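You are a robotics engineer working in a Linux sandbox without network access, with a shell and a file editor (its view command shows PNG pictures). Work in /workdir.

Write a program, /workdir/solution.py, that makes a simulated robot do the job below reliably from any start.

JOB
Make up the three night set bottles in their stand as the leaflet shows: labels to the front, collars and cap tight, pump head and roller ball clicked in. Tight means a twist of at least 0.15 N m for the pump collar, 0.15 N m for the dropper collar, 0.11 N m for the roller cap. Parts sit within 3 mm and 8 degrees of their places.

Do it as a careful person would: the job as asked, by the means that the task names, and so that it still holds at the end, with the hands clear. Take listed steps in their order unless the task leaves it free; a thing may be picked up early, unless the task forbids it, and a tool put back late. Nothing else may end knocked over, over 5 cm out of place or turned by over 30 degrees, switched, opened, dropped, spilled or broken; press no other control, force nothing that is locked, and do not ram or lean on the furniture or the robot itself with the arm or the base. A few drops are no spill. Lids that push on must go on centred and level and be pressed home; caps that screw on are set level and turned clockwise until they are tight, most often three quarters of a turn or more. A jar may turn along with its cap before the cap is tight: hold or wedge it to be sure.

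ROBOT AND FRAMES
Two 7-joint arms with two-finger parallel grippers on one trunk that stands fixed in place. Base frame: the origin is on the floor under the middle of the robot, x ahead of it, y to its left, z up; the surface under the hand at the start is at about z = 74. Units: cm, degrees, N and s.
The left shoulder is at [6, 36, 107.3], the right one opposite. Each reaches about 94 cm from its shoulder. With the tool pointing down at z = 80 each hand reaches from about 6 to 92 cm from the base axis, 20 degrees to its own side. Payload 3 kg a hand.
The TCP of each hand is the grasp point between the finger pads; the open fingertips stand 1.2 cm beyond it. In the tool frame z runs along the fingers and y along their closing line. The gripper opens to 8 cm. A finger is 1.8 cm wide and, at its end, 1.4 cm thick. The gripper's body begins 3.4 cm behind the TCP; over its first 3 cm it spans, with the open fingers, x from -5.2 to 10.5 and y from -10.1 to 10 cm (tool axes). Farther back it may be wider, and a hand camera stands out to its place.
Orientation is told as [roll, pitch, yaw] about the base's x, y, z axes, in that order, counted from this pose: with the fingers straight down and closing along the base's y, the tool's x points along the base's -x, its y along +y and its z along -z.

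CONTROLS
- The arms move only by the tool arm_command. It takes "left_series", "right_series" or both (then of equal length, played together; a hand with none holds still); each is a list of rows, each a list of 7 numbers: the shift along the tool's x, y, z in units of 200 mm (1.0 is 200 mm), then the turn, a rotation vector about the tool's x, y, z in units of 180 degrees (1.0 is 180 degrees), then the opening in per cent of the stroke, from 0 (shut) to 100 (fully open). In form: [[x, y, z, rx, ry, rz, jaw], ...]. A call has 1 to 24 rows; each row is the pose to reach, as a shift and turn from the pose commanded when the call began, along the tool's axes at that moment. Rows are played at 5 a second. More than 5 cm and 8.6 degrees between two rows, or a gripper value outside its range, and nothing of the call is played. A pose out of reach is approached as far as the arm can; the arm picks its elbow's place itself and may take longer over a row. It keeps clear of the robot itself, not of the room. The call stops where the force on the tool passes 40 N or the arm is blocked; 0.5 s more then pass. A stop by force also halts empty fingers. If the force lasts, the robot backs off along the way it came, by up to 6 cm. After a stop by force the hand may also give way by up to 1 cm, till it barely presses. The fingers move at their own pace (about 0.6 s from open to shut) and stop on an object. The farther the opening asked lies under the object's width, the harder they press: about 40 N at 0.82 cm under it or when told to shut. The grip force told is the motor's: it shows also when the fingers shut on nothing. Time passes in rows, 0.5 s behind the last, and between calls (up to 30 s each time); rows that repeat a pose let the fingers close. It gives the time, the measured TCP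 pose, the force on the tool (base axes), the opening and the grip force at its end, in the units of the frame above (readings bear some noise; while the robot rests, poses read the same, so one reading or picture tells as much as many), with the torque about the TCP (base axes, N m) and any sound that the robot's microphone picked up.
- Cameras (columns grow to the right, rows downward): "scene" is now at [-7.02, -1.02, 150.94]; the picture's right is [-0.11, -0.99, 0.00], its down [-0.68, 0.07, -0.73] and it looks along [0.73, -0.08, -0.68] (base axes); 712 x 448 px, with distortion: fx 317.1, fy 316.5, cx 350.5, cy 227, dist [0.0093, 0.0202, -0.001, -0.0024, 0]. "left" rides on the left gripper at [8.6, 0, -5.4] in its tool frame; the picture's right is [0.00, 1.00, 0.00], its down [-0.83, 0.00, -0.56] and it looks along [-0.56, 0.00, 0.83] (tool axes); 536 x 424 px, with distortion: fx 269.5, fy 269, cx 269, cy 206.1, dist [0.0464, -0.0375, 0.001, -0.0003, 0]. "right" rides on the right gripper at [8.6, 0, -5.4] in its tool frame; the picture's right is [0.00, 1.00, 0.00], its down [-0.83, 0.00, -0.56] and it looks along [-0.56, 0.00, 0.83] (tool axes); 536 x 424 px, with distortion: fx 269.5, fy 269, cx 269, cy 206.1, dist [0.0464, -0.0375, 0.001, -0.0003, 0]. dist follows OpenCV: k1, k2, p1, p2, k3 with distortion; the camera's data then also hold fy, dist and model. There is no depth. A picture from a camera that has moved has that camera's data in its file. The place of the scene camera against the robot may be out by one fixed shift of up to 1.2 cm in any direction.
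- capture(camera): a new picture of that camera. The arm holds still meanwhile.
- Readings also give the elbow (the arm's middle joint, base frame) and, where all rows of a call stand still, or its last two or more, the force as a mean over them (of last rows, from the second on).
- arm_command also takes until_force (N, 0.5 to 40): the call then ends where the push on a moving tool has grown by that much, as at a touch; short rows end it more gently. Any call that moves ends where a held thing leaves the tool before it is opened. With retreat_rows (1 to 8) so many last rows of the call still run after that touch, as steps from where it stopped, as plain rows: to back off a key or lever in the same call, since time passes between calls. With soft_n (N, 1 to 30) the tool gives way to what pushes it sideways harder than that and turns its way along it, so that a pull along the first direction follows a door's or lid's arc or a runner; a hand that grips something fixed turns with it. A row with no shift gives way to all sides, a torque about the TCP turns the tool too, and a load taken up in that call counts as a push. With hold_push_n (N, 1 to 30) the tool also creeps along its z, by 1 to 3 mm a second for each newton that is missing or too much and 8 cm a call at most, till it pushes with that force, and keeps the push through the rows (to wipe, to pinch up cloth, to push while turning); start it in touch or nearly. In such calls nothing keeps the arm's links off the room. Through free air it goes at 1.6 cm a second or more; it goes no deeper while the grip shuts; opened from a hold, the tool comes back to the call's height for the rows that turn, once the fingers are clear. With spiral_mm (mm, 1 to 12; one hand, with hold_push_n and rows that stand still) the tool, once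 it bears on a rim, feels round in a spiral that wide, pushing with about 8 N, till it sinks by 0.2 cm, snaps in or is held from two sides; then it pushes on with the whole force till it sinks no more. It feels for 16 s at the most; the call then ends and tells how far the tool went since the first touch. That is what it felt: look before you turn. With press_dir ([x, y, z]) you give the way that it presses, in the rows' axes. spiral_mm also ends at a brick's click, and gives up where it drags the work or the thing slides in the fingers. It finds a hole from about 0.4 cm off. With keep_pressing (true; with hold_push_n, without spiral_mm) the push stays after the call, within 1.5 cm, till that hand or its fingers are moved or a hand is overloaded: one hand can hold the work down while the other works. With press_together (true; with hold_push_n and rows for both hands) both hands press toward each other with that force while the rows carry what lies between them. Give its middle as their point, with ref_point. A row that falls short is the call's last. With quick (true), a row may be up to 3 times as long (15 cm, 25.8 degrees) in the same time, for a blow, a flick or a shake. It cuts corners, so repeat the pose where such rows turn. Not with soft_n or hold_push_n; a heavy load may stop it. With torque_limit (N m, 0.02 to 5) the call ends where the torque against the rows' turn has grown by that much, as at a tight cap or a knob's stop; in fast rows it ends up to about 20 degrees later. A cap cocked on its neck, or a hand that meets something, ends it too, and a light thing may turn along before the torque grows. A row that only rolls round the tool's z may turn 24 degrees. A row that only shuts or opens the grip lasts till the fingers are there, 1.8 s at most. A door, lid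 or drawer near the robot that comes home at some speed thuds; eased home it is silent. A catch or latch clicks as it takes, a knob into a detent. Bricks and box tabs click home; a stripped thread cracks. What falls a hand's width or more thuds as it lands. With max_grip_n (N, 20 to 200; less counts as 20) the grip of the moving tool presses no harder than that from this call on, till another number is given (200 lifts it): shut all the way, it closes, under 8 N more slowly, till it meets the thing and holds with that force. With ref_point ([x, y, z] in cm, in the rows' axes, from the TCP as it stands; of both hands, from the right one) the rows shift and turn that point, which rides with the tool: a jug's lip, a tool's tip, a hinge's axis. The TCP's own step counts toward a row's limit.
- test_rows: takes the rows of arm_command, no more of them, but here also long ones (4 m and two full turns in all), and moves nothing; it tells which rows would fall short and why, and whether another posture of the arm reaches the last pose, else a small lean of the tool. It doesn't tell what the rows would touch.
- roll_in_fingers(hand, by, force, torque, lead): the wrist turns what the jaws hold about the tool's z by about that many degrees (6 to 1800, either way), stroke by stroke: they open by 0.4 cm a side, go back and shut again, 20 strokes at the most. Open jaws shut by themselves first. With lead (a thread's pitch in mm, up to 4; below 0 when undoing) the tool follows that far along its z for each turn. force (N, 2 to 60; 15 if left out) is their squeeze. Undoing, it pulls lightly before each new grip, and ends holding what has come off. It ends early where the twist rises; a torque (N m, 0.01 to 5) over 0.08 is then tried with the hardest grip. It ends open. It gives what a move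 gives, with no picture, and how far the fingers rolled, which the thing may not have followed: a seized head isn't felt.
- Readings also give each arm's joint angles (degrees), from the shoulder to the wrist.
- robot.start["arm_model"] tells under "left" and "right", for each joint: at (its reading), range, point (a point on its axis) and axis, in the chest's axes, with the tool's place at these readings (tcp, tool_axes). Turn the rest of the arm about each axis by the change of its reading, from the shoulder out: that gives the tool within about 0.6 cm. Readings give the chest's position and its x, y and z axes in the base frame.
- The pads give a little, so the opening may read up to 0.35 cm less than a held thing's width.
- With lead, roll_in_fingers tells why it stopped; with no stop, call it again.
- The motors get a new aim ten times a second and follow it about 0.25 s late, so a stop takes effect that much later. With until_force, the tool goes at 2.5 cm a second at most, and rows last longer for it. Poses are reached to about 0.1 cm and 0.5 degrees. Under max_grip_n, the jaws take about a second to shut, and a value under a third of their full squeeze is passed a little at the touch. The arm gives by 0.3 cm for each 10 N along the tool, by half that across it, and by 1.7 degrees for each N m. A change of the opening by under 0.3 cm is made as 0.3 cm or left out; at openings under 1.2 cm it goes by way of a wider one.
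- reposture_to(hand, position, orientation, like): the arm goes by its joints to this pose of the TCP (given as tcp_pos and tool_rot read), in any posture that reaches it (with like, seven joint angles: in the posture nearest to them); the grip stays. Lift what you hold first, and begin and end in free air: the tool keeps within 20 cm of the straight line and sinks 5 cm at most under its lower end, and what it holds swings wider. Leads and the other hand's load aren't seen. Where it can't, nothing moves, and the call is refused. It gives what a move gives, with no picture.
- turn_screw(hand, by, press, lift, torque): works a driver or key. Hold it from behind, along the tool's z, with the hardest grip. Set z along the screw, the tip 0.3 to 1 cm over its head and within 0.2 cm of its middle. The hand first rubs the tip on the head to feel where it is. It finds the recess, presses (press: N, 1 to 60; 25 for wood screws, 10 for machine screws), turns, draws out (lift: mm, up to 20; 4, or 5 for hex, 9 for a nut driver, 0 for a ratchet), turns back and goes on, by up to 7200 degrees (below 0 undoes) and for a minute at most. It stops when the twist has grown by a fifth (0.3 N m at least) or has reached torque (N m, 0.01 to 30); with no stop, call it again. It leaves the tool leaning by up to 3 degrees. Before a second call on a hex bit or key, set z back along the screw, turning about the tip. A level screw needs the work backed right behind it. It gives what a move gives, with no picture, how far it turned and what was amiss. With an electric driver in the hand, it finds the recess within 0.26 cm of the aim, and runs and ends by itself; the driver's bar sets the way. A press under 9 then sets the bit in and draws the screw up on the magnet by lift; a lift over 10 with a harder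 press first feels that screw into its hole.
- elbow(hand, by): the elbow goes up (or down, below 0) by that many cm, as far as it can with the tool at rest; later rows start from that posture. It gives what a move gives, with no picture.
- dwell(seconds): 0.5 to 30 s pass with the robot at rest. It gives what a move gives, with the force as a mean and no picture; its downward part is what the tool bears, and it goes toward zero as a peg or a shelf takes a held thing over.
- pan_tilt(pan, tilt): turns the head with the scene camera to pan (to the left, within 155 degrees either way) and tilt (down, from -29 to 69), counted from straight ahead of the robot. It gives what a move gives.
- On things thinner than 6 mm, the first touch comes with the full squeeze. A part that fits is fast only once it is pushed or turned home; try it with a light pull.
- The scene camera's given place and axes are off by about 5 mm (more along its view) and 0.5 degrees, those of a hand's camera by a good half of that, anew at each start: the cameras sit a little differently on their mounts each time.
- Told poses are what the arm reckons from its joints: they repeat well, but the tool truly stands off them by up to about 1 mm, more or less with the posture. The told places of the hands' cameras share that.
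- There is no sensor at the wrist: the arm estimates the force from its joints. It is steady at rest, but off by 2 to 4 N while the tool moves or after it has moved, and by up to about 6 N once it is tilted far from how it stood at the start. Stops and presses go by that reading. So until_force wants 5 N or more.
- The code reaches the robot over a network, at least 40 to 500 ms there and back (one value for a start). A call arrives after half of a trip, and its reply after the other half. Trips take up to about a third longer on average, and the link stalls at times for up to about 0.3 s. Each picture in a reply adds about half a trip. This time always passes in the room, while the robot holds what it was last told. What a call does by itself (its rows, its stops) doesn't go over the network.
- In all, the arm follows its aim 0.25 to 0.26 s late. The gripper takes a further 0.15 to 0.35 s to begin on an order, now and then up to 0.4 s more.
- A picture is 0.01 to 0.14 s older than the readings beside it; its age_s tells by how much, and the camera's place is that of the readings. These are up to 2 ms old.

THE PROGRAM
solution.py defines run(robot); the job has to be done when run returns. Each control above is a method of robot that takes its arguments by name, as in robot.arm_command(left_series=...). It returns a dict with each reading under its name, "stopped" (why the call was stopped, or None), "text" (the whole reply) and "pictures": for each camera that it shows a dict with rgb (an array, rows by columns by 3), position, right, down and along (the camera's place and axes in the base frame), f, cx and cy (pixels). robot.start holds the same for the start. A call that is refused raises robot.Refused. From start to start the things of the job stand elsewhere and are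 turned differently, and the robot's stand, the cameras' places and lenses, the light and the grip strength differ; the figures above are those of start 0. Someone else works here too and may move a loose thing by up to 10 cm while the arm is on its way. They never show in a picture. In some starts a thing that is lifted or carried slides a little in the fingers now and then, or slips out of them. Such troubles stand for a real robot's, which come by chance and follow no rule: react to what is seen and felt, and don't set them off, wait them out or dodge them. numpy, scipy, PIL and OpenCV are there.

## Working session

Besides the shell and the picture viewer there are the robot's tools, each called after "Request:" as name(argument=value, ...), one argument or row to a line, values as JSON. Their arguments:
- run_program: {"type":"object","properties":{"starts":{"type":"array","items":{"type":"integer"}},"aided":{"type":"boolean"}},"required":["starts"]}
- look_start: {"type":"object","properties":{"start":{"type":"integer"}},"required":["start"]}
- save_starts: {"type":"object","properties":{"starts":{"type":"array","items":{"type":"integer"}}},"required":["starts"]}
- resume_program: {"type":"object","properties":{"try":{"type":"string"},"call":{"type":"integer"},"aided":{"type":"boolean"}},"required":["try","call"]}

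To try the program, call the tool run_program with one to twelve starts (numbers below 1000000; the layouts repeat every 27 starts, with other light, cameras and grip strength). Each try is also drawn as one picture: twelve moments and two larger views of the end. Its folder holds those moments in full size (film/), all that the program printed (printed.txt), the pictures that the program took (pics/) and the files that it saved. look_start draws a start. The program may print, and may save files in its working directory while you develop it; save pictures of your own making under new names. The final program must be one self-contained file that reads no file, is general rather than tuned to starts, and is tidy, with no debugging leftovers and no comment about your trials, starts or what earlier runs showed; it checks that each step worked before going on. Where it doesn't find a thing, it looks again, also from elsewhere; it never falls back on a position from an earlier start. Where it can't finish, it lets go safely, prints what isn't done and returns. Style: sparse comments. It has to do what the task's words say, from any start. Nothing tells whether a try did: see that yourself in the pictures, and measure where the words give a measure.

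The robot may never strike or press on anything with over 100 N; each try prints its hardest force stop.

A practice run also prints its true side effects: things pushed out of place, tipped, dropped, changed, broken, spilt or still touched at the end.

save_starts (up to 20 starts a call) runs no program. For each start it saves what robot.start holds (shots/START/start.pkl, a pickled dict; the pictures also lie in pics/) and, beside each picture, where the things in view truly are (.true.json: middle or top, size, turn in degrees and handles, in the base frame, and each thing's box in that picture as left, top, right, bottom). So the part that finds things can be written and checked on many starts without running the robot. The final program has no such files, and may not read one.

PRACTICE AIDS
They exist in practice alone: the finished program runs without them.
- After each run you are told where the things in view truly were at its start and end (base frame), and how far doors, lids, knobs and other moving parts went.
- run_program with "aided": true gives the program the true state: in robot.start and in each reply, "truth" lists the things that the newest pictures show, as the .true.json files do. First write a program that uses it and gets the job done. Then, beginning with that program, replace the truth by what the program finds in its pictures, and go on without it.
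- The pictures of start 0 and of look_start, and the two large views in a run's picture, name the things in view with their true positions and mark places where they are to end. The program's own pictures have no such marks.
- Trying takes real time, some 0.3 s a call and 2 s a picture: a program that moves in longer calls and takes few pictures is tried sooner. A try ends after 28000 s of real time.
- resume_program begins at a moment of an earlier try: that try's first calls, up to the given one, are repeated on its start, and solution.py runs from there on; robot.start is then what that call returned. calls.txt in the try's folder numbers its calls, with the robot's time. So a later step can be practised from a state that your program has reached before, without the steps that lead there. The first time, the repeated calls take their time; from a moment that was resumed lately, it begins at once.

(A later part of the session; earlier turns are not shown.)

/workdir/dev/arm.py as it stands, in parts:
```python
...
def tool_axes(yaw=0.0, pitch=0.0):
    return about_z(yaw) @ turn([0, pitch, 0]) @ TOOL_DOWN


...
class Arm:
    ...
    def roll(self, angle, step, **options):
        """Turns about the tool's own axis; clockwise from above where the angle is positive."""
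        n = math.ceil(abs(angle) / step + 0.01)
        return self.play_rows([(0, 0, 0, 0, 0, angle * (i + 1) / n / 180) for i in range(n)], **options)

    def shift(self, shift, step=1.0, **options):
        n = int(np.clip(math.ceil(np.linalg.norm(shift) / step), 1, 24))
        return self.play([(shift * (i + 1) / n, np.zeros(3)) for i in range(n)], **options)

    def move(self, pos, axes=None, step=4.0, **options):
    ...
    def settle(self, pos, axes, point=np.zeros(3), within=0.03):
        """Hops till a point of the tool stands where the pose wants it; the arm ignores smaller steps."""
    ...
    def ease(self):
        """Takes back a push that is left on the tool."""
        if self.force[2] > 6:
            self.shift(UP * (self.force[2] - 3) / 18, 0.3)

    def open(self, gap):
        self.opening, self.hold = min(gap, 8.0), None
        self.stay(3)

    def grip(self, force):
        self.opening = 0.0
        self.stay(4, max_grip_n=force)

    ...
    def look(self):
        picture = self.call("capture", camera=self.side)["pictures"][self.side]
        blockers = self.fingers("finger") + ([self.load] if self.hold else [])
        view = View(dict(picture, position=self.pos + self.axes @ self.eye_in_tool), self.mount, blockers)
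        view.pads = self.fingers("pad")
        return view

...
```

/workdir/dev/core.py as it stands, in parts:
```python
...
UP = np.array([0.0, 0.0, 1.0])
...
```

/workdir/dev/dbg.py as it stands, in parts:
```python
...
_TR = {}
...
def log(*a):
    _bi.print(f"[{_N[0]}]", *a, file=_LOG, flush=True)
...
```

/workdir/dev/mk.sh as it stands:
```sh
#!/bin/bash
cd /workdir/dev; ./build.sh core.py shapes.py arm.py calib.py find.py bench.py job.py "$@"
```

```bash
cd /workdir; ls runs/019_start3; cat runs/019_start3/calls.txt | sed -n 30,70p | cut -c1-250; cat runs/019_start3/log.txt | cut -c1-260 | tail -60
```

```text
calls.txt
film
film.png
log.txt
pics
printed.txt
solution.py
v0010.pkl
v0012.pkl
v0014.pkl
v0017.pkl
v0020.pkl
v0022.pkl
v0032.pkl
v0037.pkl
v0039.pkl
v0045.pkl
v0051.pkl
v0057.pkl
30 54.0 s arm_command
31 55.4 s arm_command
32 57.1 s arm_command
33 59.9 s arm_command
34 61.8 s arm_command
35 61.9 s capture
36 63.1 s arm_command
37 64.1 s arm_command
38 66.3 s arm_command
39 66.3 s capture
40 69.7 s arm_command
41 71.2 s arm_command
42 71.2 s capture
43 72.8 s arm_command
44 74.2 s arm_command
45 74.2 s capture
46 75.7 s arm_command
47 78.8 s arm_command
48 79.6 s arm_command
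49 83.7 s arm_command
50 83.7 s capture
51 87.3 s arm_command
52 87.3 s capture
53 88.7 s arm_command
54 90.2 s arm_command
55 91.2 s arm_command
56 92.1 s arm_command
57 93.1 s arm_command
58 94.8 s arm_command
59 96.2 s arm_command
60 98.2 s arm_command
61 100.5 s arm_command
62 102.9 s arm_command
63 102.9 s capture
64 104.2 s arm_command
65 105.1 s arm_command
66 110.5 s arm_command
67 111.9 s arm_command
68 111.9 s capture
69 113.5 s arm_command
70 114.9 s arm_command
[15]   218s l arm_3  p[73.69 10.52 87.2 ] r[-0.1, -0.2, -4.3] F[-1.4, 1.3, 1.4] Tz-0.04 g1.97/0.1 stops so far: 1, the hardest at 56 N
[16]   219s l arm_4  p[73.63 10.58 91.04] r[-0.1, -0.2, -4.3] F[-1.1, -1.0, -1.3] Tz-0.2 g1.97/0.0 stops so far: 1, the hardest at 56 N
[17]   capture left
[17] TRUE pump stem [73.5, 10.6, 83.1] [77.9, 88.4] -74.0 2 {}
[18]   220s l arm_2  p[73.65 10.54 94.93] r[-0.1, -0.2, -4.3] F[-1.0, -0.5, 0.9] Tz0.06 g7.99/0.1 stops so far: 1, the hardest at 56 N
[19]   223s l arm_10  p[68.62 37.73 89.61] r[-0.3, 0.0, -60.0] F[-0.6, -0.6, -0.2] Tz-0.05 g7.99/0.1 stops so far: 1, the hardest at 56 N
[20]   capture left
[21]   226s l arm_11  p[68.19 37.02 89.55] r[-0.1, 0.0, 0.0] F[-1.4, 0.5, 1.0] Tz-0.05 g7.99/0.1 stops so far: 1, the hardest at 56 N
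[22]   capture left
[22] PICK pump collar share 0.7247544527053833 [69.057 36.983 74.408] d [ 0.057 -0.017 -0.004] -90.0000000000001
[23]   228s l arm_1  p[69.   36.99 89.53] r[-0.1, 0.0, -0.1] F[-2.2, -1.4, 2.2] Tz-0.11 g4.59/0.0 stops so far: 1, the hardest at 56 N
[24]   230s l arm_7  p[69.12 37.07 76.48] r[0.5, -0.3, -0.1] F[-1.5, -0.7, 3.6] Tz0.08 g4.59/0.1 stops so far: 1, the hardest at 56 N
[25]   230s l arm_2  p[68.99 36.89 76.16] r[-0.1, 0.1, 0.3] F[-0.4, -0.6, -0.4] Tz-0.17 g4.59/0.0 stops so far: 1, the hardest at 56 N
[26]   231s l arm_2  p[69.1  36.97 76.19] r[-0.1, 0.1, 0.3] F[-1.1, -1.3, 1.2] Tz-0.17 g4.59/0.1 stops so far: 1, the hardest at 56 N
[27]   233s l arm_4 {'max_grip_n': 40} p[69.1  37.   76.19] r[-0.1, 0.1, 0.3] F[-1.3, -1.3, 1.3] Tz-0.17 g3.13/32.1 stops so far: 1, the hardest at 56 N
[27] grasp [ 0.04  -0.014  1.782]
[28]   234s l arm_4  p[69.1  37.   78.15] r[-0.1, 0.1, 0.3] F[-1.0, -0.1, 2.2] Tz0.17 g3.13/32.3 stops so far: 1, the hardest at 56 N
[29]   237s l arm_9  p[69.06 37.02 97.05] r[-0.1, 0.1, 0.3] F[2.1, -1.6, -0.3] Tz-0.1 g3.13/32.4 stops so far: 1, the hardest at 56 N
[30]   240s l arm_14  p[73.43 10.57 97.03] r[-0.2, 0.3, 75.3] F[-0.9, 0.0, 1.9] Tz-0.15 g3.13/32.1 stops so far: 1, the hardest at 56 N
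[31]   241s l arm_3  p[73.33 10.59 92.59] r[-0.1, 0.3, 75.9] F[1.1, -1.5, 0.1] Tz-0.07 g3.13/32.0 stops so far: 1, the hardest at 56 N
[32]   capture left
[32] HELD pump collar moved [ 0.106 -0.009 -0.158] [ 0. -2.  0.] score 0.52 0.54 gap 3.13
[33]   243s l arm_3  p[73.4  10.63 90.71] r[0.0, -0.2, 75.9] F[-1.3, 0.0, 2.6] Tz-0.01 g3.13/32.3 stops so far: 1, the hardest at 56 N
[34]   244s l arm_2  p[73.41 10.62 90.33] r[0.1, -0.2, 75.9] F[-2.4, -1.6, 1.0] Tz-0.03 g3.13/31.4 stops so far: 1, the hardest at 56 N
[34] hover miss [-0.006  0.028  0.216]
[35]   246s l arm_9 {'until_force': 6} p[73.45 10.65 87.64] r[0.1, -0.2, 75.9] F[-0.6, -1.0, 2.3] Tz-0.01 g3.13/31.9 stops so far: 1, the hardest at 56 N
[36]   251s l arm_19 {'until_force': 6} p[73.51 10.63 86.24] r[0.1, -0.2, 75.9] F[-0.5, -0.4, 2.8] Tz0.01 g3.13/31.8 stops so far: 1, the hardest at 56 N stopped in row 19 (left hand): the force on the tool changed by as much as was asked; the commanded pose n
[36] DOWN pump collar left 0.03
[37]   capture left
[37] TRUE pump collar [73.5, 10.5, 85.4] [84.4, 86.3] -14.0 0 {}
[38]   256s l arm_24 {'hold_push_n': 10, 'torque_limit': 0.4} p[73.47 10.52 86.21] r[0.4, -0.1, -164.3] F[-3.0, 1.4, 9.7] Tz-0.03 g3.13/32.0 stops so far: 1, the hardest at 56 N
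[39]   capture left
[39] TRUE pump collar [73.6, 10.5, 85.3] [84.4, 86.3] 105.0 0 {}
[39] TRUE pump stem [73.6, 10.6, 83.1] [77.9, 88.3] -102.0 0 {}
[39] TRUE lotion bottle [73.5, 10.6, 79.8] [74.8, 84.9] -95.0 1 {}
[40]   258s l arm_3  p[73.55 10.49 86.2 ] r[0.3, -0.2, -164.4] F[-0.9, -0.1, -0.3] Tz0.07 g4.24/0.1 stops so far: 1, the hardest at 56 N
[41]   263s l arm_21  p[73.47 10.57 85.69] r[0.5, -0.1, -44.4] F[-2.8, 1.7, 4.1] Tz-0.21 g4.24/0.1 stops so far: 1, the hardest at 56 N
[42]   268s l arm_21  p[73.58 10.5  86.19] r[0.0, 0.1, 75.8] F[-2.4, 0.8, 0.7] Tz0.01 g4.24/0.1 stops so far: 1, the hardest at 56 N
[43]   269s l arm_4 {'max_grip_n': 40} p[73.58 10.5  86.19] r[0.0, 0.1, 75.7] F[-2.5, 0.5, 0.5] Tz0.01 g3.13/32.2 stops so far: 1, the hardest at 56 N
[44]   275s l arm_24 {'hold_push_n': 20, 'torque_limit': 0.4} p[73.67 10.5  85.97] r[0.2, 0.6, -164.0] F[-6.4, 3.4, 20.7] Tz0.23 g3.16/31.7 stops so far: 1, the hardest at 56 N
[45]   capture left
[45] TRUE pump collar [73.6, 10.5, 85.3] [84.4, 86.3] -133.0 1 {}
[45] TRUE pump stem [73.7, 10.6, 83.1] [77.8, 88.3] -121.0 1 {}
[45] TRUE lotion bottle [73.5, 10.5, 79.8] [74.8, 84.9] -95.0 1 {}
[46]   278s l arm_3  p[73.76 10.51 86.03] r[0.2, 0.6, -164.0] F[-3.2, -0.7, -1.2] Tz0.04 g4.24/0.0 stops so far: 1, the hardest at 56 N
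[47]   282s l arm_21  p[73.54 10.54 84.88] r[-0.1, 1.3, -44.2] F[-1.2, 0.1, 2.8] Tz-0.15 g4.24/0.1 stops so far: 1, the hardest at 56 N
[48]   287s l arm_21  p[73.74 10.54 85.96] r[-0.1, 0.3, 75.3] F[-0.7, -0.8, 0.4] Tz0.0 g4.24/0.1 stops so far: 1, the hardest at 56 N
[49]   289s l arm_4 {'max_grip_n': 40} p[73.73 10.52 85.96] r[-0.1, 0.3, 75.4] F[-0.5, -1.7, 0.2] Tz-0.06 g3.16/32.2 stops so far: 1, the hardest at 56 N
[50]   292s l arm_24 {'hold_push_n': 28, 'torque_limit': 0.4} p[73.92 10.41 85.49] r[-0.5, 0.0, 20.8] F[-4.0, -1.3, 3.7] Tz-0.11 g3.1/30.5 stops so far: 1, the hardest at 56 N stopped in row 6 (left hand): the torque grew by the amount asked; the commanded pos
[51]   capture left
[51] TRUE pump collar [73.9, 10.4, 85.3] [84.2, 86.3] -146.0 3 {}
[51] TRUE pump stem [73.9, 10.4, 83.0] [77.7, 88.2] -50.0 2 {}
[51] TRUE lotion bottle [73.6, 10.5, 79.9] [74.8, 85.0] -94.0 3 {}
[52]   293s l arm_3  p[73.92 10.44 85.38] r[-0.5, -0.1, 20.8] F[-1.2, -0.3, 0.3] Tz-0.04 g4.21/0.0 stops so far: 1, the hardest at 56 N
[53]   296s l arm_10  p[73.95 10.42 85.37] r[0.0, 0.1, 75.8] F[-1.3, -0.3, 1.1] Tz0.15 g4.21/0.0 stops so far: 1, the hardest at 56 N
[54]   298s l arm_4 {'max_grip_n': 40} p[73.92 10.41 85.38] r[0.3, 0.1, 75.8] F[-3.7, -0.6, 2.0] Tz-0.02 g3.13/32.2 stops so far: 1, the hardest at 56 N
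[55]   299s l arm_3  p[73.96 10.42 85.37] r[-0.2, -0.1, 75.8] F[-1.7, -1.0, 1.8] Tz-0.06 g4.02/0.1 stops so far: 1, the hardest at 56 N
[56]   300s l arm_4  p[73.9  10.42 89.38] r[-0.2, -0.1, 75.8] F[0.8, 0.1, -1.0] Tz-0.09 g4.02/0.1 stops so far: 1, the hardest at 56 N
[57]   capture left
[57] TRUE pump collar [73.4, 10.6, 85.2] [84.3, 86.1] -145.0 0 {}
```

```bash
cd /workdir; cat dev/shapes.py | head -120; cat dev/dbg.py; cat dev/mkres.py; cat dev/x10.py
```

```text
STAND_TOP, STAND_HALF, POCKET_FLOOR, TRAY_HALF, TRAY_FLOOR = 2.8, (10.0, 3.8), 0.8, (13.5, 8.0), 0.4
# pocket's place along the stand, half width, shoulder, neck radius, bore radius, height, label (half width, foot, top)
BOTTLES = {"lotion bottle": (-6.4, 1.9, 8.6, 1.2, 0.72, 10.0, (1.52, 2.37, 7.21)),
           "serum bottle": (0.0, 1.6, 6.6, 0.89, 0.57, 8.0, (1.22, 2.39, 6.03)),
           "eye gel bottle": (6.0, 1.3, 5.8, 0.79, 0.52, 7.2, (0.92, 2.37, 5.23))}
# outer radius, height, radius of the hole
CAPS = {"pump collar": (1.6, 1.75, 0.62), "dropper collar": (1.3, 1.8, 0.62), "roller cap": (1.2, 3.15, 0)}
# parts that stand in a holder: its height over the table and its radius
HOLDERS = {"pump stem": (8.4, 0.95), "pipette": (6.6, 0.8), "roller ball": (1.4, 0.95)}
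ROUND = (*CAPS, *HOLDERS)
# In the leaflet's order: what each part goes on and how high it sits there, how far over that seat it meets it and
# a light touch leaves it, and the height, width and force of the grip on it.
Part = namedtuple("Part", "base seat entry rest grip width force")
PARTS = {"stand": Part(None, 0.0, 0.3, 0.0, 2.4, 2.9, 40),
         "lotion bottle": Part("stand", POCKET_FLOOR, 2.0, 0.0, 7.2, 3.8, 30),
         "serum bottle": Part("stand", POCKET_FLOOR, 2.0, 0.0, 5.9, 3.2, 30),
         "eye gel bottle": Part("stand", POCKET_FLOOR, 2.0, 0.0, 5.0, 2.6, 30),
         "pump stem": Part("lotion bottle", 10.0, 7.8, 0.9, 1.5, 1.2, 30),
         "pump collar": Part("pump stem", -1.25, 1.2, 0.0, 1.4, 3.2, 30),
         "pump head": Part("pump stem", 1.5, 1.1, 0.45, 1.4, 1.8, 40),
         "pipette": Part("serum bottle", 8.0, 6.0, 0.0, 1.6, 1.2, 30),
         "dropper collar": Part("serum bottle", 6.75, 2.95, 0.75, 1.6, 2.6, 30),
         "roller ball": Part("eye gel bottle", 7.2, 0.8, 0.1, 1.32, 1.5, 40),
         "roller cap": Part("eye gel bottle", 6.0, 1.2, 0.7, 2.0, 2.4, 30)}
STAND_WALLS = (-3.05, 3.15)
# The hand in its tool frame: a finger, counted from its pad's face, and the body with its bracket and camera.
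FINGER_BOXES = np.array([((-0.9, -0.03, -0.65), (0.9, 1.4, 0.9)), ((-0.9, 0.9, -1.6), (0.9, 2.1, -0.65)),
                         ((-1.0, 1.3, -2.4), (1.0, 2.8, -1.5)), ((-1.1, 1.4, -5), (1.1, 3.3, -2.3))])
PALM_BOXES = np.array([((-1.7, 0, -5), (1.7, 10.1, -3.4)), ((-2.4, 0, -15), (2.4, 10.1, -5)),
                       ((-5.2, 0, -15), (0, 1.6, -4.3)), ((0, 0, -15), (10.5, 2.5, -4.5))])


def make_stand():
    s = Shape()
    hx, hy = STAND_HALF
    s.loop(rectangle(-hx + 0.02, hx - 0.02, -hy, hy, STAND_TOP), step=0.4)
    s.loop(front_rectangle(4.52, -hy, 0.89, 2.31), step=0.4)
    s.boxes.append((np.array([-hx, -hy, 0]), np.array([hx, hy, STAND_TOP])))
    for at, half, *_ in BOTTLES.values():
        pocket = half + 0.045
        s.loop(rectangle(at - pocket, at + pocket, -pocket, pocket, STAND_TOP))
    along = np.linspace(-9.2, 9.2, 7)
    s.spot("white", [(x, y, STAND_TOP) for x in along for y in (-2.9, 2.9)] + [(x, 0, STAND_TOP) for x in (-9.2, -3, 3, 8.7)])
    s.spot("white", [(x, y, STAND_TOP) for x in along for y in (-6, 6)] + [(x, y, STAND_TOP) for x in (-12, 12) for y in (-2, 0, 2)], -1)
    return s


def make_tray():
    s = Shape()
    hx, hy = TRAY_HALF
    for k in (1, -1):
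        s.line((1 - hx, k * (hy - 0.15), 1.2), (hx - 1, k * (hy - 0.15), 1.2), 0.15, 0.6)
        s.line((k * (hx - 0.15), 1 - hy, 1.2), (k * (hx - 0.15), hy - 1, 1.2), 0.15, 0.6)
    for margin, weight in ((-0.9, 1), (0.9, -1)):
        x, y = hx + margin, hy + margin
        s.spot("teal", [(t * x, k * y, 1) for t in np.linspace(-0.85, 0.85, 7) for k in (1, -1)]
               + [(k * x, t * y, 1) for t in np.linspace(-0.75, 0.75, 5) for k in (1, -1)], weight)
    return s


def make_bottle(half, shoulder, neck, bore, height, label, paint):
    s = Shape()
    s.block((-half + 0.015, -half + 0.015, 0), (half - 0.015, half - 0.015, shoulder), 0.25)
    s.rod(neck, shoulder, height - 0.04, rims=(False, True))
    s.ring(bore, height - 0.04)
    s.loop(front_rectangle(label[0], -half - 0.005, *label[1:]))
    s.spot(paint, np.vstack([circle(half - 0.25, shoulder), circle(neck - 0.15, height - 0.1), circle(half - 0.4, 0.5)]))
    s.spot(paint, circle(half * 1.4 + 1.3, shoulder), -0.5)
    return s


def make_shapes():
    """The things as the leaflet draws them: z up, the front along -y. Inserts count from their seating face."""
    shapes = {"stand": make_stand(), "tray": make_tray()}
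    for (name, sizes), paint in zip(BOTTLES.items(), ("pink", "brown", "green")):
        shapes[name] = make_bottle(*sizes[1:], paint)
    for (name, (radius, height, hole)), paint in zip(CAPS.items(), ("gold", "white", "silver")):
        s = shapes[name] = Shape()
        s.rod(radius, 0, height)
        s.spot(paint, circle((radius + hole) / 2, height, 12) if hole else np.vstack([circle(0.3, height, 6), circle(0.95, height)]))
        s.spot(paint, circle(radius + 1.0, height, 12), -0.7)
        if hole:
            s.ring(hole, height)
    s = shapes["pump stem"] = Shape()
    s.rod(1.14, 0, 0.2)
    s.rod(0.6, 0.2, 1.4, rims=(False, True))
    s.rod(0.28, 1.4, 2.6, rims=(False, True))
    s.rod(0.55, -3.0, 0, rims=(False, False))
    s.rod(0.17, -7.8, -3.5, rims=(False, False))
    s.spot("white", np.vstack([circle(0.85, 0.2), np.outer((0.6, 1.0, 1.4, 1.9, 2.3), UP)]))
    s.spot("white", circle(2.4, 0.8), -0.7)
    s = shapes["pipette"] = Shape()
    s.rod(0.83, 0, 0.12, rims=(True, False))
    s.rod(0.59, 0.12, 2.6, rims=(False, False))
    s.ring(0.001, 2.6, 0.59, n=8)
    s.rod(0.3, -5.2, 0, rims=(False, False))
    s.spot("black", np.vstack([circle(0.3, z, 4) for z in (0.4, 1.2, 2.0, 2.7)]))
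    s.spot("black", circle(2.2, 1.6), -0.7)
    s = shapes["roller ball"] = Shape()
    s.rod(0.755, 0, 0.88)
    s.ring(0.45, 0.88)
    s.rod(0.52, -0.8, 0, rims=(True, False))
    s.spot("silver", np.vstack([circle(0.55, 0.8), [(0, 0, 1.1)]]))
    s.spot("silver", circle(1.2, 0.8, 12), -1)
    s = shapes["pump head"] = Shape()
    s.rod(0.9, 0, 1.72)
    s.block((-0.35, -2.39, 1.15), (0.35, -0.8, 1.7), 0.08, 0.15)
    s.spot("crimson", circle(0.6, 1.6), 0.7)
    s.spot("crimson", [(0, y, 1.5) for y in (-1.3, -1.7, -2.1)], 0.3)
    for name, (height, radius) in HOLDERS.items():
        s = shapes[name + " holder"] = Shape()
        s.rod(radius, -height, -0.02)
    s = shapes["pad"] = Shape()
    for x, z, end in ((0.87, 0.85, 1.3), (0.87, -0.65, 0.83), (-0.87, -0.65, 0.83)):
        s.line((x, 0.25, z), (x, end, z), step=0.1)
    s.line((0.87, 0.93, -0.55), (0.87, 0.93, 0.75), step=0.1)
    s.line((0.87, 1.415, -0.45), (0.87, 1.415, 0.75), step=0.1)
    s = shapes["finger"] = Shape()


import pickle as _pk, time as _time, builtins as _bi
np.set_printoptions(suppress=True, linewidth=200, precision=2)
_LOG = open("log.txt", "w")
_N = [0]
_TR = {}
_JOB = [None]; _TZ = [0]
NAMES={'bottle stand':'stand','dropper pipette':'pipette','left serum tray':'left tray','right serum tray':'right tray'}
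def log(*a):
    _bi.print(f"[{_N[0]}]", *a, file=_LOG, flush=True)
def print(*a):
    log("!!", *a); MAX_TROUBLES[0] -= 1
    if str(a[0]).startswith("Not done"): _bi.print(*a)
def seed_truth(t):
    t = t or []
    for x in (t if isinstance(t, list) else t["things"]): _TR[NAMES.get(x["name"], x["name"])] = dict(x, n=_N[0])
_call = Arm.call
class Abort(BaseException): pass
LIMIT = [2600]; _T0 = []; MAX_TROUBLES = [6]
def _dcall(self, control, **k):
    _N[0] += 1
    if not _T0: _T0.append(self.readings["t"])
    if self.readings["t"] - _T0[0] > LIMIT[0] or MAX_TROUBLES[0] < 0: raise Abort()
    try: r = _call(self, control, **k)
    except Trouble as e: log("  CALL FAILED", control, e); raise
    seed_truth(r.get("truth"))
    if "torque_limit" in k: _TZ[0] = self.twist
    opts = {a: b for a, b in k.items() if not a.endswith("_series")}
    extra = [l for l in r["text"].split("\n") if not l.startswith(("t:", "left_", "right_", "chest", "head pan", "left joints", "right joints", "pictures"))]
    if control != "capture":
        log(f"  {r['t']:.0f}s {self.side[0]} {control[:4]}{len(k.get(self.side + '_series', []))} {opts or ''} p{self.pos} r{r[self.side + '_tool_rot']} F{r[self.side + '_ft_force']} Tz{r[self.side + '_ft_torque'][2]} g{self.gap}/{r[self.side + '_grasp_force']}", *extra)
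    else:
        p = r["pictures"][k["camera"]]; j = _JOB[0]
        state = dict(things={n: (b.pos, b.axes) for n, b in j.things.items()}, mounted=list(j.mounted), hold=self.hold and (self.hold.name, self.hold.offset, self.hold.axes), level=self.level)
        _pk.dump((dict(p, rgb=cv2.imencode(".png", p["rgb"])[1]), dict({a: b for a, b in self.readings.items() if a not in ("pictures", "text", "arm_model")}, state=state), self.side, self.mount, self.eye_in_tool), open(f"v{_N[0]:04d}.pkl", "wb"))
        log("  capture", k["camera"])
    return r
Arm.call = _dcall
def truth_body(name):
    t = _TR[name]; p = np.array(t["centre"], float); R = about_z(t["yaw"])
    p[2] -= {"stand": 1.4, "lotion bottle": 5, "serum bottle": 4, "eye gel bottle": 3.6, "pump collar": .9, "dropper collar": .9, "roller cap": 1.6, "pump head": .9, "pump stem": -2.6, "pipette": -1.4, "roller ball": .3}.get(name, p[2] - 74)
    if name == "pump head": p += R @ [0, .75, 0]
    return Body(None, p, R)
def err(name, body):
    if name not in _TR or body is None: return f"{None if body is None else body.pos}"
    t = truth_body(name)
    return f"{body.pos} e{body.pos - t.pos}" + ("" if name in ROUND else f" eyaw {wrap(body.yaw - t.yaw):.1f}") + f" tilt {body.tilt:.1f}/{_TR[name].get('tilt')}" + (" STALE" if _TR[name]["n"] < _N[0] - 3 else "")
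_LAST = {}
def _note(fname):
    f = globals()[fname]
    def g(*a, **k):
        r = f(*a, **k); _LAST.setdefault(fname, []).append(round(float(r), 2)); return r
    globals()[fname] = g
for _f in ("fit", "likeness", "calibrate_on_stand", "calibrate_on_pads"): _note(_f)
def _hook(cls, m, after=None):
    f = getattr(cls, m, None)
    if f is None: return
    def g(self, *a, **k):
        names = [x for x in a if isinstance(x, str)]; saved = dict(_LAST); _LAST.clear()
        if after is None: log("==", m, *names)
        try: r = f(self, *a, **k)
        except Trouble:
            if after: log("-- FAILED", m, *names, {a: b[-4:] for a, b in _LAST.items()})
            raise
        if after: log("--", m, *names, after(self, r, *a), *[f"{a[:4]}{b[-4:]}" for a, b in _LAST.items()])
        _LAST.clear(); _LAST.update(saved)
        return r
    setattr(cls, m, g)
for _m in ("survey", "bring_stand_near", "fit_part", "search", "let_go", "screw", "start_thread", "level_collar", "click_in", "put_down", "stand_up"): _hook(Job, _m)
_hook(Job, "calibrate", lambda j, r, a: f"{a.side} {a.mount} {err('stand', j.stand)}")
_hook(Job, "find_things", lambda j, r, a, c, v: "".join(f"\n     {n} {j.scores.get(n, 0):.2f} {err(n, b)}" for n, b in j.things.items() if apart(b.pos, c) < 20 and 'holder' not in n))
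_hook(Job, "measure", lambda j, r, a, n: err(n, j.things[n]))
_hook(Job, "still_there", lambda j, r, n, v: r)
_hook(Job, "find_stand", lambda j, r, a: err("stand", j.stand))
_hook(Job, "track_stand", lambda j, r, *a: f"{r} {err('stand', j.stand)}")
_hook(Job, "inspect", lambda j, r, a, n: " | ".join(f"{m[:7]} {err(m, j.things[m])}" for m in j.mounted if bottle_of(m) == bottle_of(n)))
_hook(Job, "check_load", lambda j, r, a, v: f"{a.hold.name} {r} {err(a.hold.name, a.load)}")
_hook(Job, "lower", lambda j, r, a, g, rest: f"{a.hold.name} left {a.load.pos[2] - g.pos[2]:.2f} {a.load.pos - g.pos}")
_hook(Job, "sits", lambda j, r, a, n, *x: f"{r} miss {j.things[n].pos - j.place_of(n).pos} {err(n, j.things[n])}")
def _t(n): t = _TR.get(n, {}); return f"true {t.get('centre')} y{t.get('yaw')} t{t.get('tilt')}"
_hook(Job, "feel_collar", lambda j, r, a, p, x: f"{r:.2f} z {a.pos[2]}")
_hook(Job, "stroke", lambda j, r, a, n, *x: f"{x} {r[0]:.0f} {r[1]} Tz {_TZ[0]} {a.sounds}")
_hook(Job, "thread_left", lambda j, r, a, n: f"{r:.2f} {_t(n)} stand {_TR['stand']['yaw']}")
_hook(Job, "pick", lambda j, r, a, n, g: f"{a.side} yaw {a.yaw:.0f} pitch {math.degrees(math.asin(a.axes[2, 0])):.0f} gap {a.gap}")
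_init = Job.__init__
def _dinit(self, robot):
    _init(self, robot); _JOB[0] = self; seed_truth(robot.start.get("truth"))
Job.__init__ = _dinit
_run = run
def run(robot):
    try: _run(robot)
    except Abort: log("ABORTED"); _bi.print("ABORTED")
    except Exception as e:
        import traceback; log(traceback.format_exc()); _bi.print("CRASH", repr(e)[:200])
    log("END", *[f"\n  {n} {t['centre']} y{t['yaw']} t{t.get('tilt')}" for n, t in _TR.items()])
"""mkres.py RUN CALL X.py : solution.py that resumes with the job's state as of the last capture before CALL and runs X.py's experiment(job)"""
import sys, glob, pickle, subprocess, numpy as np
run, call, x = sys.argv[1], int(sys.argv[2]), sys.argv[3]
caps = [f for f in sorted(glob.glob(f"/workdir/runs/{run}/v*.pkl")) if int(f[-8:-4]) <= call]
arms = {}
for f in caps[::-1]:
    p, r, side, mount, eye = pickle.load(open(f, "rb"))
    if f == caps[-1]: state = r["state"]
    if side not in arms and f != caps[0]: arms[side] = (list(map(float, mount)), list(map(float, eye)), float(r["state"]["level"]))
    if len(arms) == 2: break
start = pickle.load(open(f"/workdir/shots/{int(run.split('start')[1]) % 27}/start.pkl", "rb"))
tol = lambda v: np.asarray(v).tolist()
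model = {s: {k: tol(v) for k, v in m.items()} for s, m in start["arm_model"].items() if s in ("left", "right")}
things = {n: (tol(p), tol(a)) for n, (p, a) in state["things"].items()}
hold = state["hold"] and (state["hold"][0], tol(state["hold"][1]), tol(state["hold"][2]))
open("/workdir/dev/res.py", "w").write(f'''
_ARMS = {arms!r}
_MODEL = {model!r}
_THINGS = {things!r}
def _run(robot):
    class P:
        start = dict(robot.start, arm_model=_MODEL, pictures={{s: dict(position=np.zeros(3)) for s in ("left", "right")}})
        def __getattr__(self, k): return getattr(robot, k)
    job = Job(P())
    for a in job.arms:
        m, e, a.level = _ARMS[a.side]; a.mount, a.eye_in_tool = np.array(m), np.array(e)
        a.opening = 0.0 if a.readings[a.side + "_grasp_force"] > 5 else a.gap
    job.things = {{n: Body(SHAPES[n.split()[-1] if n in TRAYS else n], p, x) for n, (p, x) in _THINGS.items()}}
    job.mounted = {state["mounted"]!r}
    job.scores = {{n: 0.4 for n in job.things}}
    job.old_hold = {hold!r}
    experiment(job)
def TT(a, *names):
    a.look(); log("TRUE", *[f"{{n[:8]}} {{_TR[n]['centre']}} {{_TR[n]['foot_top_z']}} y{{_TR[n]['yaw']}} t{{_TR[n]['tilt']}} |" for n in names or ("pump collar", "pump stem", "lotion bottle")])
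''')
subprocess.run(["/workdir/dev/mk.sh", "dbg.py", "res.py", x])
print(state["mounted"], hold and hold[0])
def experiment(job):
    a, b = job.arms
    P = a.pos.copy(); A = a.axes; bottle = job.things["lotion bottle"]
    Q = np.r_[bottle.world((0, 0, 10))[:2], 87.7]
    def S(tag): a.look(); log(tag, round(a.yaw, 1), a.twist, a.force, a.pos, *[f"{_TR[n]['centre'][2]} y{_TR[n]['yaw']} t{_TR[n]['tilt']} |" for n in ("pump collar", "pump stem", "lotion bottle")])
    a.open(2.2); A = tool_axes(a.yaw + 70); a.move(Q + UP * .3, A, 1); a.settle(Q, A, within=.04); S("at")
    a.play_rows([(0, 0, .1 * k / 20, 0, 0, 7 * k / 180) for k in range(1, 16)]); S("rolled")
    for j in range(3):
        a.roll(8, 2); S("turn")
    a.ease(); a.shift(UP); S("open")
```

```bash
cd /workdir; grep -n "^\[2\(4[5-9]\|5[0-9]\|6[0-6]\)\]" runs/069_start0/log.txt | cut -c1-230; sed -n 253,259p runs/069_start0/calls.txt; cat dev/x9.py
```

```text
342:[245]   442s l arm_2  p[67.13  0.76 91.78] r[0.0, -0.6, -6.6] F[-0.9, -1.4, 2.2] Tz0.02 g1.12/18.6
343:[246]   443s l arm_2  p[67.2   0.75 91.81] r[0.0, -0.6, -6.7] F[0.4, -0.4, 1.2] Tz0.2 g1.12/19.1
344:[246] DROP 2 0 4.04 1.12 -0.023 -0.01 -0.023 0.015 1.0 -0.0 0.6
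345:[247]   445s l arm_1  p[67.2   0.76 91.79] r[0.0, -0.6, -6.7] F[0.4, -0.3, 1.2] Tz0.19 g1.92/0.0
346:[248]   446s l arm_3  p[67.23  0.73 87.98] r[0.0, 0.0, -6.7] F[1.0, 0.3, 0.5] Tz-0.06 g2.4/0.1
347:[249]   capture left
348:[249] REST 3 249 85.2 84.3 86.1 -104.0 0 83.0 77.7 88.2 -97.0 1 79.8 74.8 84.8 -97.0 0 | 0.81 0.43 [-0.04  0.07  1.08] 0.4
349:[250]   448s l arm_2  p[67.22  0.75 87.57] r[0.0, 0.0, -6.7] F[0.2, 1.0, 1.1] Tz0.17 g2.4/0.1
350:[251]   449s l arm_2  p[67.24  0.69 87.69] r[0.0, 0.0, -6.7] F[0.9, -0.8, 2.2] Tz0.13 g2.4/0.0
351:[252]   451s l arm_4 {'max_grip_n': 20} p[67.25  0.7  87.73] r[0.1, 0.0, -6.7] F[1.0, -0.1, 3.8] Tz0.15 g1.08/19.1
352:[253]   452s l arm_2  p[67.22  0.74 88.89] r[0.1, 0.0, -6.7] F[0.0, -0.5, -1.2] Tz0.05 g1.04/19.1
353:[254]   capture left
354:[254] LIFT 3 254 1 86.4 85.5 87.3 -105.0 0 84.1 78.9 89.4 -98.0 0 80.9 75.9 85.9 -96.0 0
355:[255]   454s l arm_4  p[67.25  0.71 87.82] r[0.1, 0.0, -6.6] F[-0.3, -0.6, 3.7] Tz0.24 g1.04/18.7
356:[256]   456s l arm_3  p[67.26  0.71 87.72] r[0.1, 0.0, -6.6] F[-1.2, -0.4, 2.5] Tz0.06 g4.76/0.1
357:[257]   capture left
358:[257] HELD 3 85.2 84.3 86.1 -106.0 0 83.0 77.7 88.2 -100.0 1 79.8 74.8 84.8 -97.0 0
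359:[258]   457s l arm_2  p[67.24  0.7  86.27] r[0.0, -0.1, -6.6] F[0.6, -0.8, 1.8] Tz0.23 g4.76/0.0
360:[259]   458s l arm_2  p[67.25  0.66 85.88] r[0.1, 0.0, -6.6] F[-0.2, 0.4, 2.5] Tz0.16 g4.76/0.1
361:[260]   461s l arm_4 {'max_grip_n': 20} p[67.26  0.65 85.91] r[0.0, -0.1, -6.6] F[-0.1, 0.6, 2.6] Tz0.16 g3.12/19.7
362:[261]   462s l arm_2  p[67.23  0.64 86.34] r[0.0, -0.1, -6.7] F[0.1, -0.3, 0.8] Tz0.08 g3.12/19.2
363:[262]   463s l arm_2  p[67.27  0.68 86.35] r[0.1, -0.1, -2.9] F[0.1, 0.1, 0.8] Tz0.08 g3.12/19.1
364:[263]   capture left
365:[263] UNDO -2.8998254669861865 0.08 85.7 84.8 86.6 -105.0 1 83.4 78.2 88.7 -99.0 1 80.2 75.2 85.3 -95.0 0
366:[264]   464s l arm_2  p[67.29  0.71 86.36] r[0.2, -0.3, 0.6] F[-0.2, 1.3, -0.1] Tz-0.05 g3.08/18.3
367:[265]   capture left
368:[265] UNDO 0.6010471970194402 -0.05 85.7 84.8 86.6 -105.0 1 83.4 78.2 88.7 -99.0 1 80.2 75.2 85.3 -95.0 0
369:[266]   466s l arm_2  p[67.29  0.72 86.37] r[-0.2, -0.3, 4.5] F[0.3, 1.2, 0.7] Tz-0.23 g3.12/19.3
253 452.1 s arm_command
254 452.3 s capture
255 453.9 s arm_command
256 455.6 s arm_command
257 455.9 s capture
258 457.1 s arm_command
259 458.2 s arm_command

def start_thread(self, a):
    LIMIT[0] = 1900
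    rng = np.random.default_rng(int(a.pos[0] * 1000))
    self.inspect(a, "pump collar")
    bottle = self.things["lotion bottle"]
    log("INSPECTED", *bottle.world((0, 0, 10)), self.stand.yaw)
    A = tool_axes(self.stand.yaw + 90); X, Y = self.stand.axes[:, 0], self.stand.axes[:, 1]
    a.opening = 2.4
    P = bottle.world((0, 0, 12.95)); P[2] = a.level + 13.75
    self.travel(a, P + 3 * UP, A); a.move(P + .5 * UP, A, 1.5, until_force=10); a.settle(P, A, within=.05)
    def T(): return " ".join(f"{_TR[n]['centre'][2]} {_TR[n]['foot_top_z'][0]} {_TR[n]['foot_top_z'][1]} {_TR[n]['yaw']} {_TR[n]['tilt']}" for n in ("pump collar", "pump stem", "lotion bottle"))
    for k in range(200):
        v = a.look(); n0 = _N[0]
        b = bottle.moved(); sb = fit(b, [v], (.1, .03, .03), 0, 1, self.assembly[:1] + self.assembly[-2:], frame=self.stand.axes)
        c = self.things["pump collar"].moved(); sc = fit(c, [v], (.1, .05, .1), 2, 0, self.assembly[:-1], frame=self.stand.axes)
        bottle.pos += X * ((b.pos - bottle.pos) @ X)
        P[:2] = bottle.world((0, 0, 10))[:2]
        log("REST", k, n0, T(), "|", f"{sb:.2f} {sc:.2f}", (c.pos - b.world((0, 0, 8.75))) @ self.stand.axes, f"{c.tilt:.1f}")
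        t = _TR["pump collar"]; caught = t["centre"][2] < 85.29
        if _TR["lotion bottle"]["tilt"] > 5: break
        if t["centre"][2] > 85.55 or t["tilt"] > 8:
            log("COCKED", k); a.shift(3 * UP); self.level_collar(a); a.opening = 2.4
            self.travel(a, P + 3 * UP, A); a.move(P + .5 * UP, A, 1.5, until_force=10); a.settle(P, A, within=.05); continue
        touch = rng.random() < .25 and not caught
        dx = rng.uniform(-.09, .09); dy = rng.uniform(-.12, .12) * (rng.random() < .5); tilt = rng.uniform(-3, 3) * (rng.random() < .5); h = rng.uniform(2, 5)
        if touch: a.opening = 1.9; a.touch_down(87.3); a.shift(.3 * UP)
        a.settle(P, A, within=.04); a.grip(20); at, gap, R0 = a.pos, a.gap, a.axes
        a.shift(1.2 * UP, .6); a.look(); log("LIFT", k, _N[0], int(caught), T())
        if _TR["lotion bottle"]["centre"][2] > 79.95:
            a.shift(-1.15 * UP, .3); a.open(4.8); a.look(); log("HELD", k, T())
            Q = P - 1.75 * UP; a.move(Q + UP * .3, A, 1); a.settle(Q, A, within=.05); a.grip(20); a.shift(.5 * UP, .25)
            for j in range(20):
                a.play([(UP * .0, UP * 4)] * 2); a.look(); log("UNDO", a.yaw, a.twist, T())
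                if _TR["lotion bottle"]["centre"][2] < 79.9: break
            a.shift(-.3 * UP, .15); a.open(4.8); a.move(P + UP * .5, A); a.opening = 2.4; a.settle(P, A, within=.05); continue
        R = turn(X * tilt); foot = at - 3.2 * UP
        top = foot + R @ (3.2 * UP) + X * ((P - at) @ X + dx) + Y * dy + h * UP
        a.move(top, R @ R0, 2); a.settle(top, R @ R0, within=.04)
        f1 = a.pos + a.axes @ (R0.T @ (-3.2 * UP))
        log("DROP", k, int(touch), f"{h:.2f} {gap}", *np.round([(at - P) @ X, (at - P) @ Y, (f1 - P) @ X, (f1 - foot) @ Y, rotvec(a.axes @ R0.T) @ X, rotvec(a.axes @ A.T) @ Y, rotvec(a.axes @ A.T) @ X], 3))
        a.opening = 1.9; a.stay(1); a.opening = 2.4
        a.move(P + UP * .3, A, 2)
    raise Abort()
Job.start_thread = start_thread
```

```bash
cd /workdir/dev; cat > x11.py <<'EOF'
def experiment(job):
    a, b = job.arms
    P = a.pos.copy(); A = a.axes
    def S(tag): a.look(); log(tag, round(a.yaw, 1), a.twist, a.force, a.pos, *[f"{_TR[n]['centre'][2]} {_TR[n]['foot_top_z']} y{_TR[n]['yaw']} t{_TR[n]['tilt']} |" for n in ("pump collar", "pump stem", "lotion bottle")], _TR["stand"]["yaw"])
    Q = np.r_[P[:2], 85.85]
    a.opening = 4.4
    for k in range(3):
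        a.roll(a.yaw - 60, 20)
        A = tool_axes(60)
        a.move(Q + UP * .3, A, 1); a.settle(Q, A, within=.04); S("at")
        a.grip(40); S("grip")
        a.shift(-1.1 * UP, .3); S("press")
        for j in range(8 if k == 0 else 3):
            a.roll(6 if k == 0 and j < 5 else 40, 3 if k == 0 and j < 5 else 6); S("turn")
        a.ease(); a.open(4.4); S("open")
EOF
python3 mkres.py 069_start0 257 x11.py
```

```text
['lotion bottle', 'serum bottle', 'eye gel bottle', 'pump stem', 'pump collar'] None
```

Request:
resume_program(
  try="069_start0",
  call=257,
  aided=true,
)

```text
start 0: the program ran to its end; ended at 523 s after 63 calls; force stops 0; side effects: lotion collar is still touched; picture: runs/074_start0/film.png
truly, at the start (base frame, cm): bottle stand middle [73.5, -5.7, 75.4], turned -97.0 degrees; lotion bottle middle [76.3, 23.5, 79.4], turned -72.0 degrees; serum bottle middle [77.0, -25.6, 78.4], turned -111.0 degrees; eye gel bottle middle [76.9, 13.0, 78.0], turned -98.0 degrees; pump stem middle [76.4, 30.0, 79.8], turned -86.0 degrees; dropper pipette middle [77.2, -42.6, 79.2], turned -91.0 degrees; pump collar middle [69.1, 25.5, 75.3], turned -86.0 degrees; pump head middle [69.9, 16.4, 75.3], turned -16.0 degrees; dropper collar middle [70.0, -28.9, 75.3], turned -91.0 degrees; roller ball middle [70.2, -42.4, 75.7], turned -91.0 degrees; roller cap middle [73.8, -35.0, 76.0], turned -91.0 degrees; left serum tray middle [73.5, 20.3, 78.2], turned -86.0 degrees; right serum tray middle [73.9, -33.0, 77.3], turned -91.0 degrees
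truly, at the end (base frame, cm): bottle stand middle [64.2, -4.3, 75.4], turned -125.0 degrees; lotion bottle middle [67.9, 1.0, 79.8], turned -125.0 degrees; serum bottle middle [64.2, -4.3, 78.8], turned -125.0 degrees; eye gel bottle middle [60.7, -9.1, 78.4], turned -125.0 degrees; pump stem middle [68.0, 0.9, 83.1], turned -112.0 degrees; dropper pipette middle [77.2, -42.6, 79.2], turned -91.0 degrees; pump collar middle [67.8, 0.9, 85.4], turned 33.0 degrees; pump head middle [69.9, 16.4, 75.3], turned -16.0 degrees; dropper collar middle [70.0, -28.9, 75.3], turned -91.0 degrees; roller ball middle [70.2, -42.4, 75.7], turned -91.0 degrees; roller cap middle [73.8, -35.0, 76.0], turned -91.0 degrees; left serum tray middle [73.5, 20.3, 78.2], turned -86.0 degrees; right serum tray middle [73.9, -33.0, 77.3], turned -91.0 degrees; night set leaflet middle [103.9, -10.4, 87.3], turned -79.0 degrees
```

```bash
cd /workdir; grep -E "^\[[0-9]+\] (at|grip|press|turn|open)" runs/074_start0/log.txt | cut -c1-230
```

```text
[6] at 59.8 0.16 [ 0.1 -2.9  0.7] [67.21  0.65 85.82] 85.2 [84.3, 86.1] y-106.0 t0 | 83.0 [77.7, 88.2] y-100.0 t1 | 79.8 [74.8, 84.8] y-97.0 t0 | -97.0
[8] grip 59.8 0.22 [-0.2 -1.8  0.4] [67.24  0.68 85.87] 85.3 [84.4, 86.2] y-106.0 t0 | 83.0 [77.8, 88.2] y-100.0 t0 | 79.8 [74.8, 84.8] y-97.0 t0 | -97.0
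[10] press 59.9 0.24 [-3.8  1.6 19.6] [67.3   0.61 85.85] 85.2 [84.3, 86.2] y-106.0 t0 | 83.0 [77.8, 88.2] y-100.0 t0 | 79.8 [74.8, 84.8] y-97.0 t0 | -97.0
[12] turn 54.8 0.57 [-6.7  2.6 21.4] [67.25  0.61 85.82] 85.2 [84.3, 86.2] y-109.0 t0 | 83.0 [77.8, 88.2] y-103.0 t0 | 79.8 [74.8, 84.8] y-99.0 t0 | -97.0
[14] turn 48.9 0.91 [-8.6  1.4 21.4] [67.19  0.56 85.8 ] 85.2 [84.3, 86.2] y-109.0 t0 | 83.0 [77.8, 88.2] y-104.0 t0 | 79.8 [74.8, 84.8] y-99.0 t0 | -97.0
[16] turn 42.8 0.83 [-6.8  0.2 21.6] [67.13  0.52 85.8 ] 85.2 [84.3, 86.2] y-110.0 t0 | 83.0 [77.8, 88.2] y-104.0 t0 | 79.8 [74.8, 84.8] y-99.0 t0 | -97.0
[18] turn 36.6 0.62 [-7.8  0.1 19.4] [67.17  0.52 85.82] 85.3 [84.3, 86.2] y-110.0 t1 | 83.0 [77.8, 88.2] y-104.0 t1 | 79.8 [74.8, 84.8] y-99.0 t1 | -97.0
[20] turn 30.3 0.43 [-9.1  0.6 21. ] [67.12  0.5  85.81] 85.3 [84.3, 86.2] y-110.0 t1 | 83.0 [77.8, 88.2] y-104.0 t1 | 79.8 [74.8, 84.9] y-98.0 t1 | -97.0
[22] turn -8.9 0.81 [ 0.9 -0.5 16.4] [67.56  0.66 85.74] 85.2 [84.3, 86.2] y-111.0 t0 | 83.0 [77.8, 88.2] y-105.0 t0 | 79.8 [74.8, 84.8] y-100.0 t0 | -98.0
[24] turn -49.4 0.73 [-1.4 -2.7 12.6] [67.33  0.6  85.36] 85.2 [84.3, 86.2] y-112.0 t0 | 83.0 [77.8, 88.2] y-106.0 t0 | 79.8 [74.8, 84.8] y-100.0 t0 | -98.0
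[26] turn -89.1 0.8 [-0.1  3.6 11. ] [67.33  0.77 85.25] 85.3 [84.3, 86.2] y-133.0 t0 | 83.0 [77.8, 88.2] y-127.0 t0 | 79.8 [74.8, 84.8] y-122.0 t0 | -120.0
[29] open -90.5 0.14 [-0.5 -0.1  2.9] [67.17  0.65 85.22] 85.3 [84.3, 86.3] y-132.0 t3 | 83.1 [77.8, 88.3] y-126.0 t3 | 79.9 [74.8, 85.0] y-120.0 t3 | -120.0
[34] at 60.0 0.04 [ 0.7 -0.1  2.3] [67.23  0.65 85.83] 85.2 [84.3, 86.1] y-131.0 t0 | 83.0 [77.7, 88.2] y-124.0 t1 | 79.8 [74.8, 84.8] y-120.0 t0 | -120.0
[36] grip 60.1 0.04 [1.1 0.  3. ] [67.25  0.65 85.86] 85.3 [84.4, 86.2] y-131.0 t0 | 83.0 [77.8, 88.2] y-125.0 t0 | 79.8 [74.8, 84.8] y-120.0 t1 | -120.0
[38] press 60.1 0.07 [-4.3  2.  20.8] [67.32  0.63 85.85] 85.2 [84.3, 86.2] y-131.0 t0 | 83.0 [77.8, 88.2] y-125.0 t0 | 79.8 [74.8, 84.8] y-120.0 t1 | -120.0
[40] turn 21.4 0.91 [-4.5  3.  18.9] [67.37  0.66 85.68] 85.3 [84.3, 86.2] y-138.0 t1 | 83.0 [77.8, 88.2] y-131.0 t1 | 79.8 [74.8, 84.9] y-126.0 t2 | -125.0
[42] turn -20.0 0.07 [-2.6 -1.   3. ] [67.13  0.45 85.4 ] 85.5 [84.2, 86.8] y-133.0 t12 | 83.3 [77.9, 88.6] y-126.0 t11 | 80.2 [74.9, 85.5] y-125.0 t12 | -125.0
[44] turn -20.7 0.23 [-1.9 -0.8  1.8] [67.07  0.56 85.31] 85.8 [84.6, 87.1] y-125.0 t11 | 83.4 [78.1, 88.7] y-107.0 t11 | 80.1 [74.9, 85.4] y-125.0 t9 | -125.0
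[46] open -20.7 0.09 [ 0.7 -1.6  1.9] [67.15  0.55 85.27] 85.4 [84.5, 86.3] y152.0 t1 | 83.1 [77.9, 88.4] y-108.0 t1 | 79.8 [74.8, 84.8] y-125.0 t0 | -125.0
[50] at 59.8 0.1 [ 0.4 -0.4  1.3] [67.28  0.65 85.9 ] 85.4 [84.5, 86.3] y152.0 t1 | 83.1 [77.9, 88.4] y-108.0 t1 | 79.8 [74.8, 84.8] y-125.0 t0 | -125.0
[52] grip 59.8 0.11 [ 0.4 -0.4  1.2] [67.28  0.65 85.91] 85.5 [84.6, 86.4] y152.0 t1 | 83.2 [77.9, 88.4] y-108.0 t3 | 79.9 [74.8, 84.9] y-125.0 t2 | -125.0
[54] press 59.9 0.26 [ 2.9 -1.1 15.8] [67.52  0.51 85.75] 85.3 [84.4, 86.3] y152.0 t1 | 83.1 [77.8, 88.3] y-108.0 t1 | 79.8 [74.8, 84.8] y-125.0 t0 | -125.0
[56] turn 19.9 0.09 [-0.4  3.4 15.8] [67.42  0.67 85.72] 85.3 [84.4, 86.2] y112.0 t1 | 83.1 [77.8, 88.3] y-113.0 t1 | 79.8 [74.8, 84.8] y-127.0 t1 | -125.0
[58] turn -19.7 0.24 [-2.4  5.2 17.1] [67.56  0.8  85.74] 85.4 [84.5, 86.3] y73.0 t0 | 83.1 [77.9, 88.3] y-112.0 t1 | 79.8 [74.8, 84.9] y-125.0 t2 | -125.0
[60] turn -59.8 0.18 [ 0.8  6.2 18.6] [67.59  0.85 85.81] 85.4 [84.5, 86.4] y33.0 t1 | 83.2 [77.9, 88.4] y-113.0 t3 | 79.9 [74.7, 85.0] y-126.0 t3 | -125.0
[63] open -60.1 0.09 [0.4 0.1 0.6] [67.3   0.66 85.62] 85.4 [84.4, 86.4] y33.0 t3 | 83.1 [77.9, 88.4] y-112.0 t2 | 79.8 [74.8, 84.8] y-125.0 t0 | -125.0
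```

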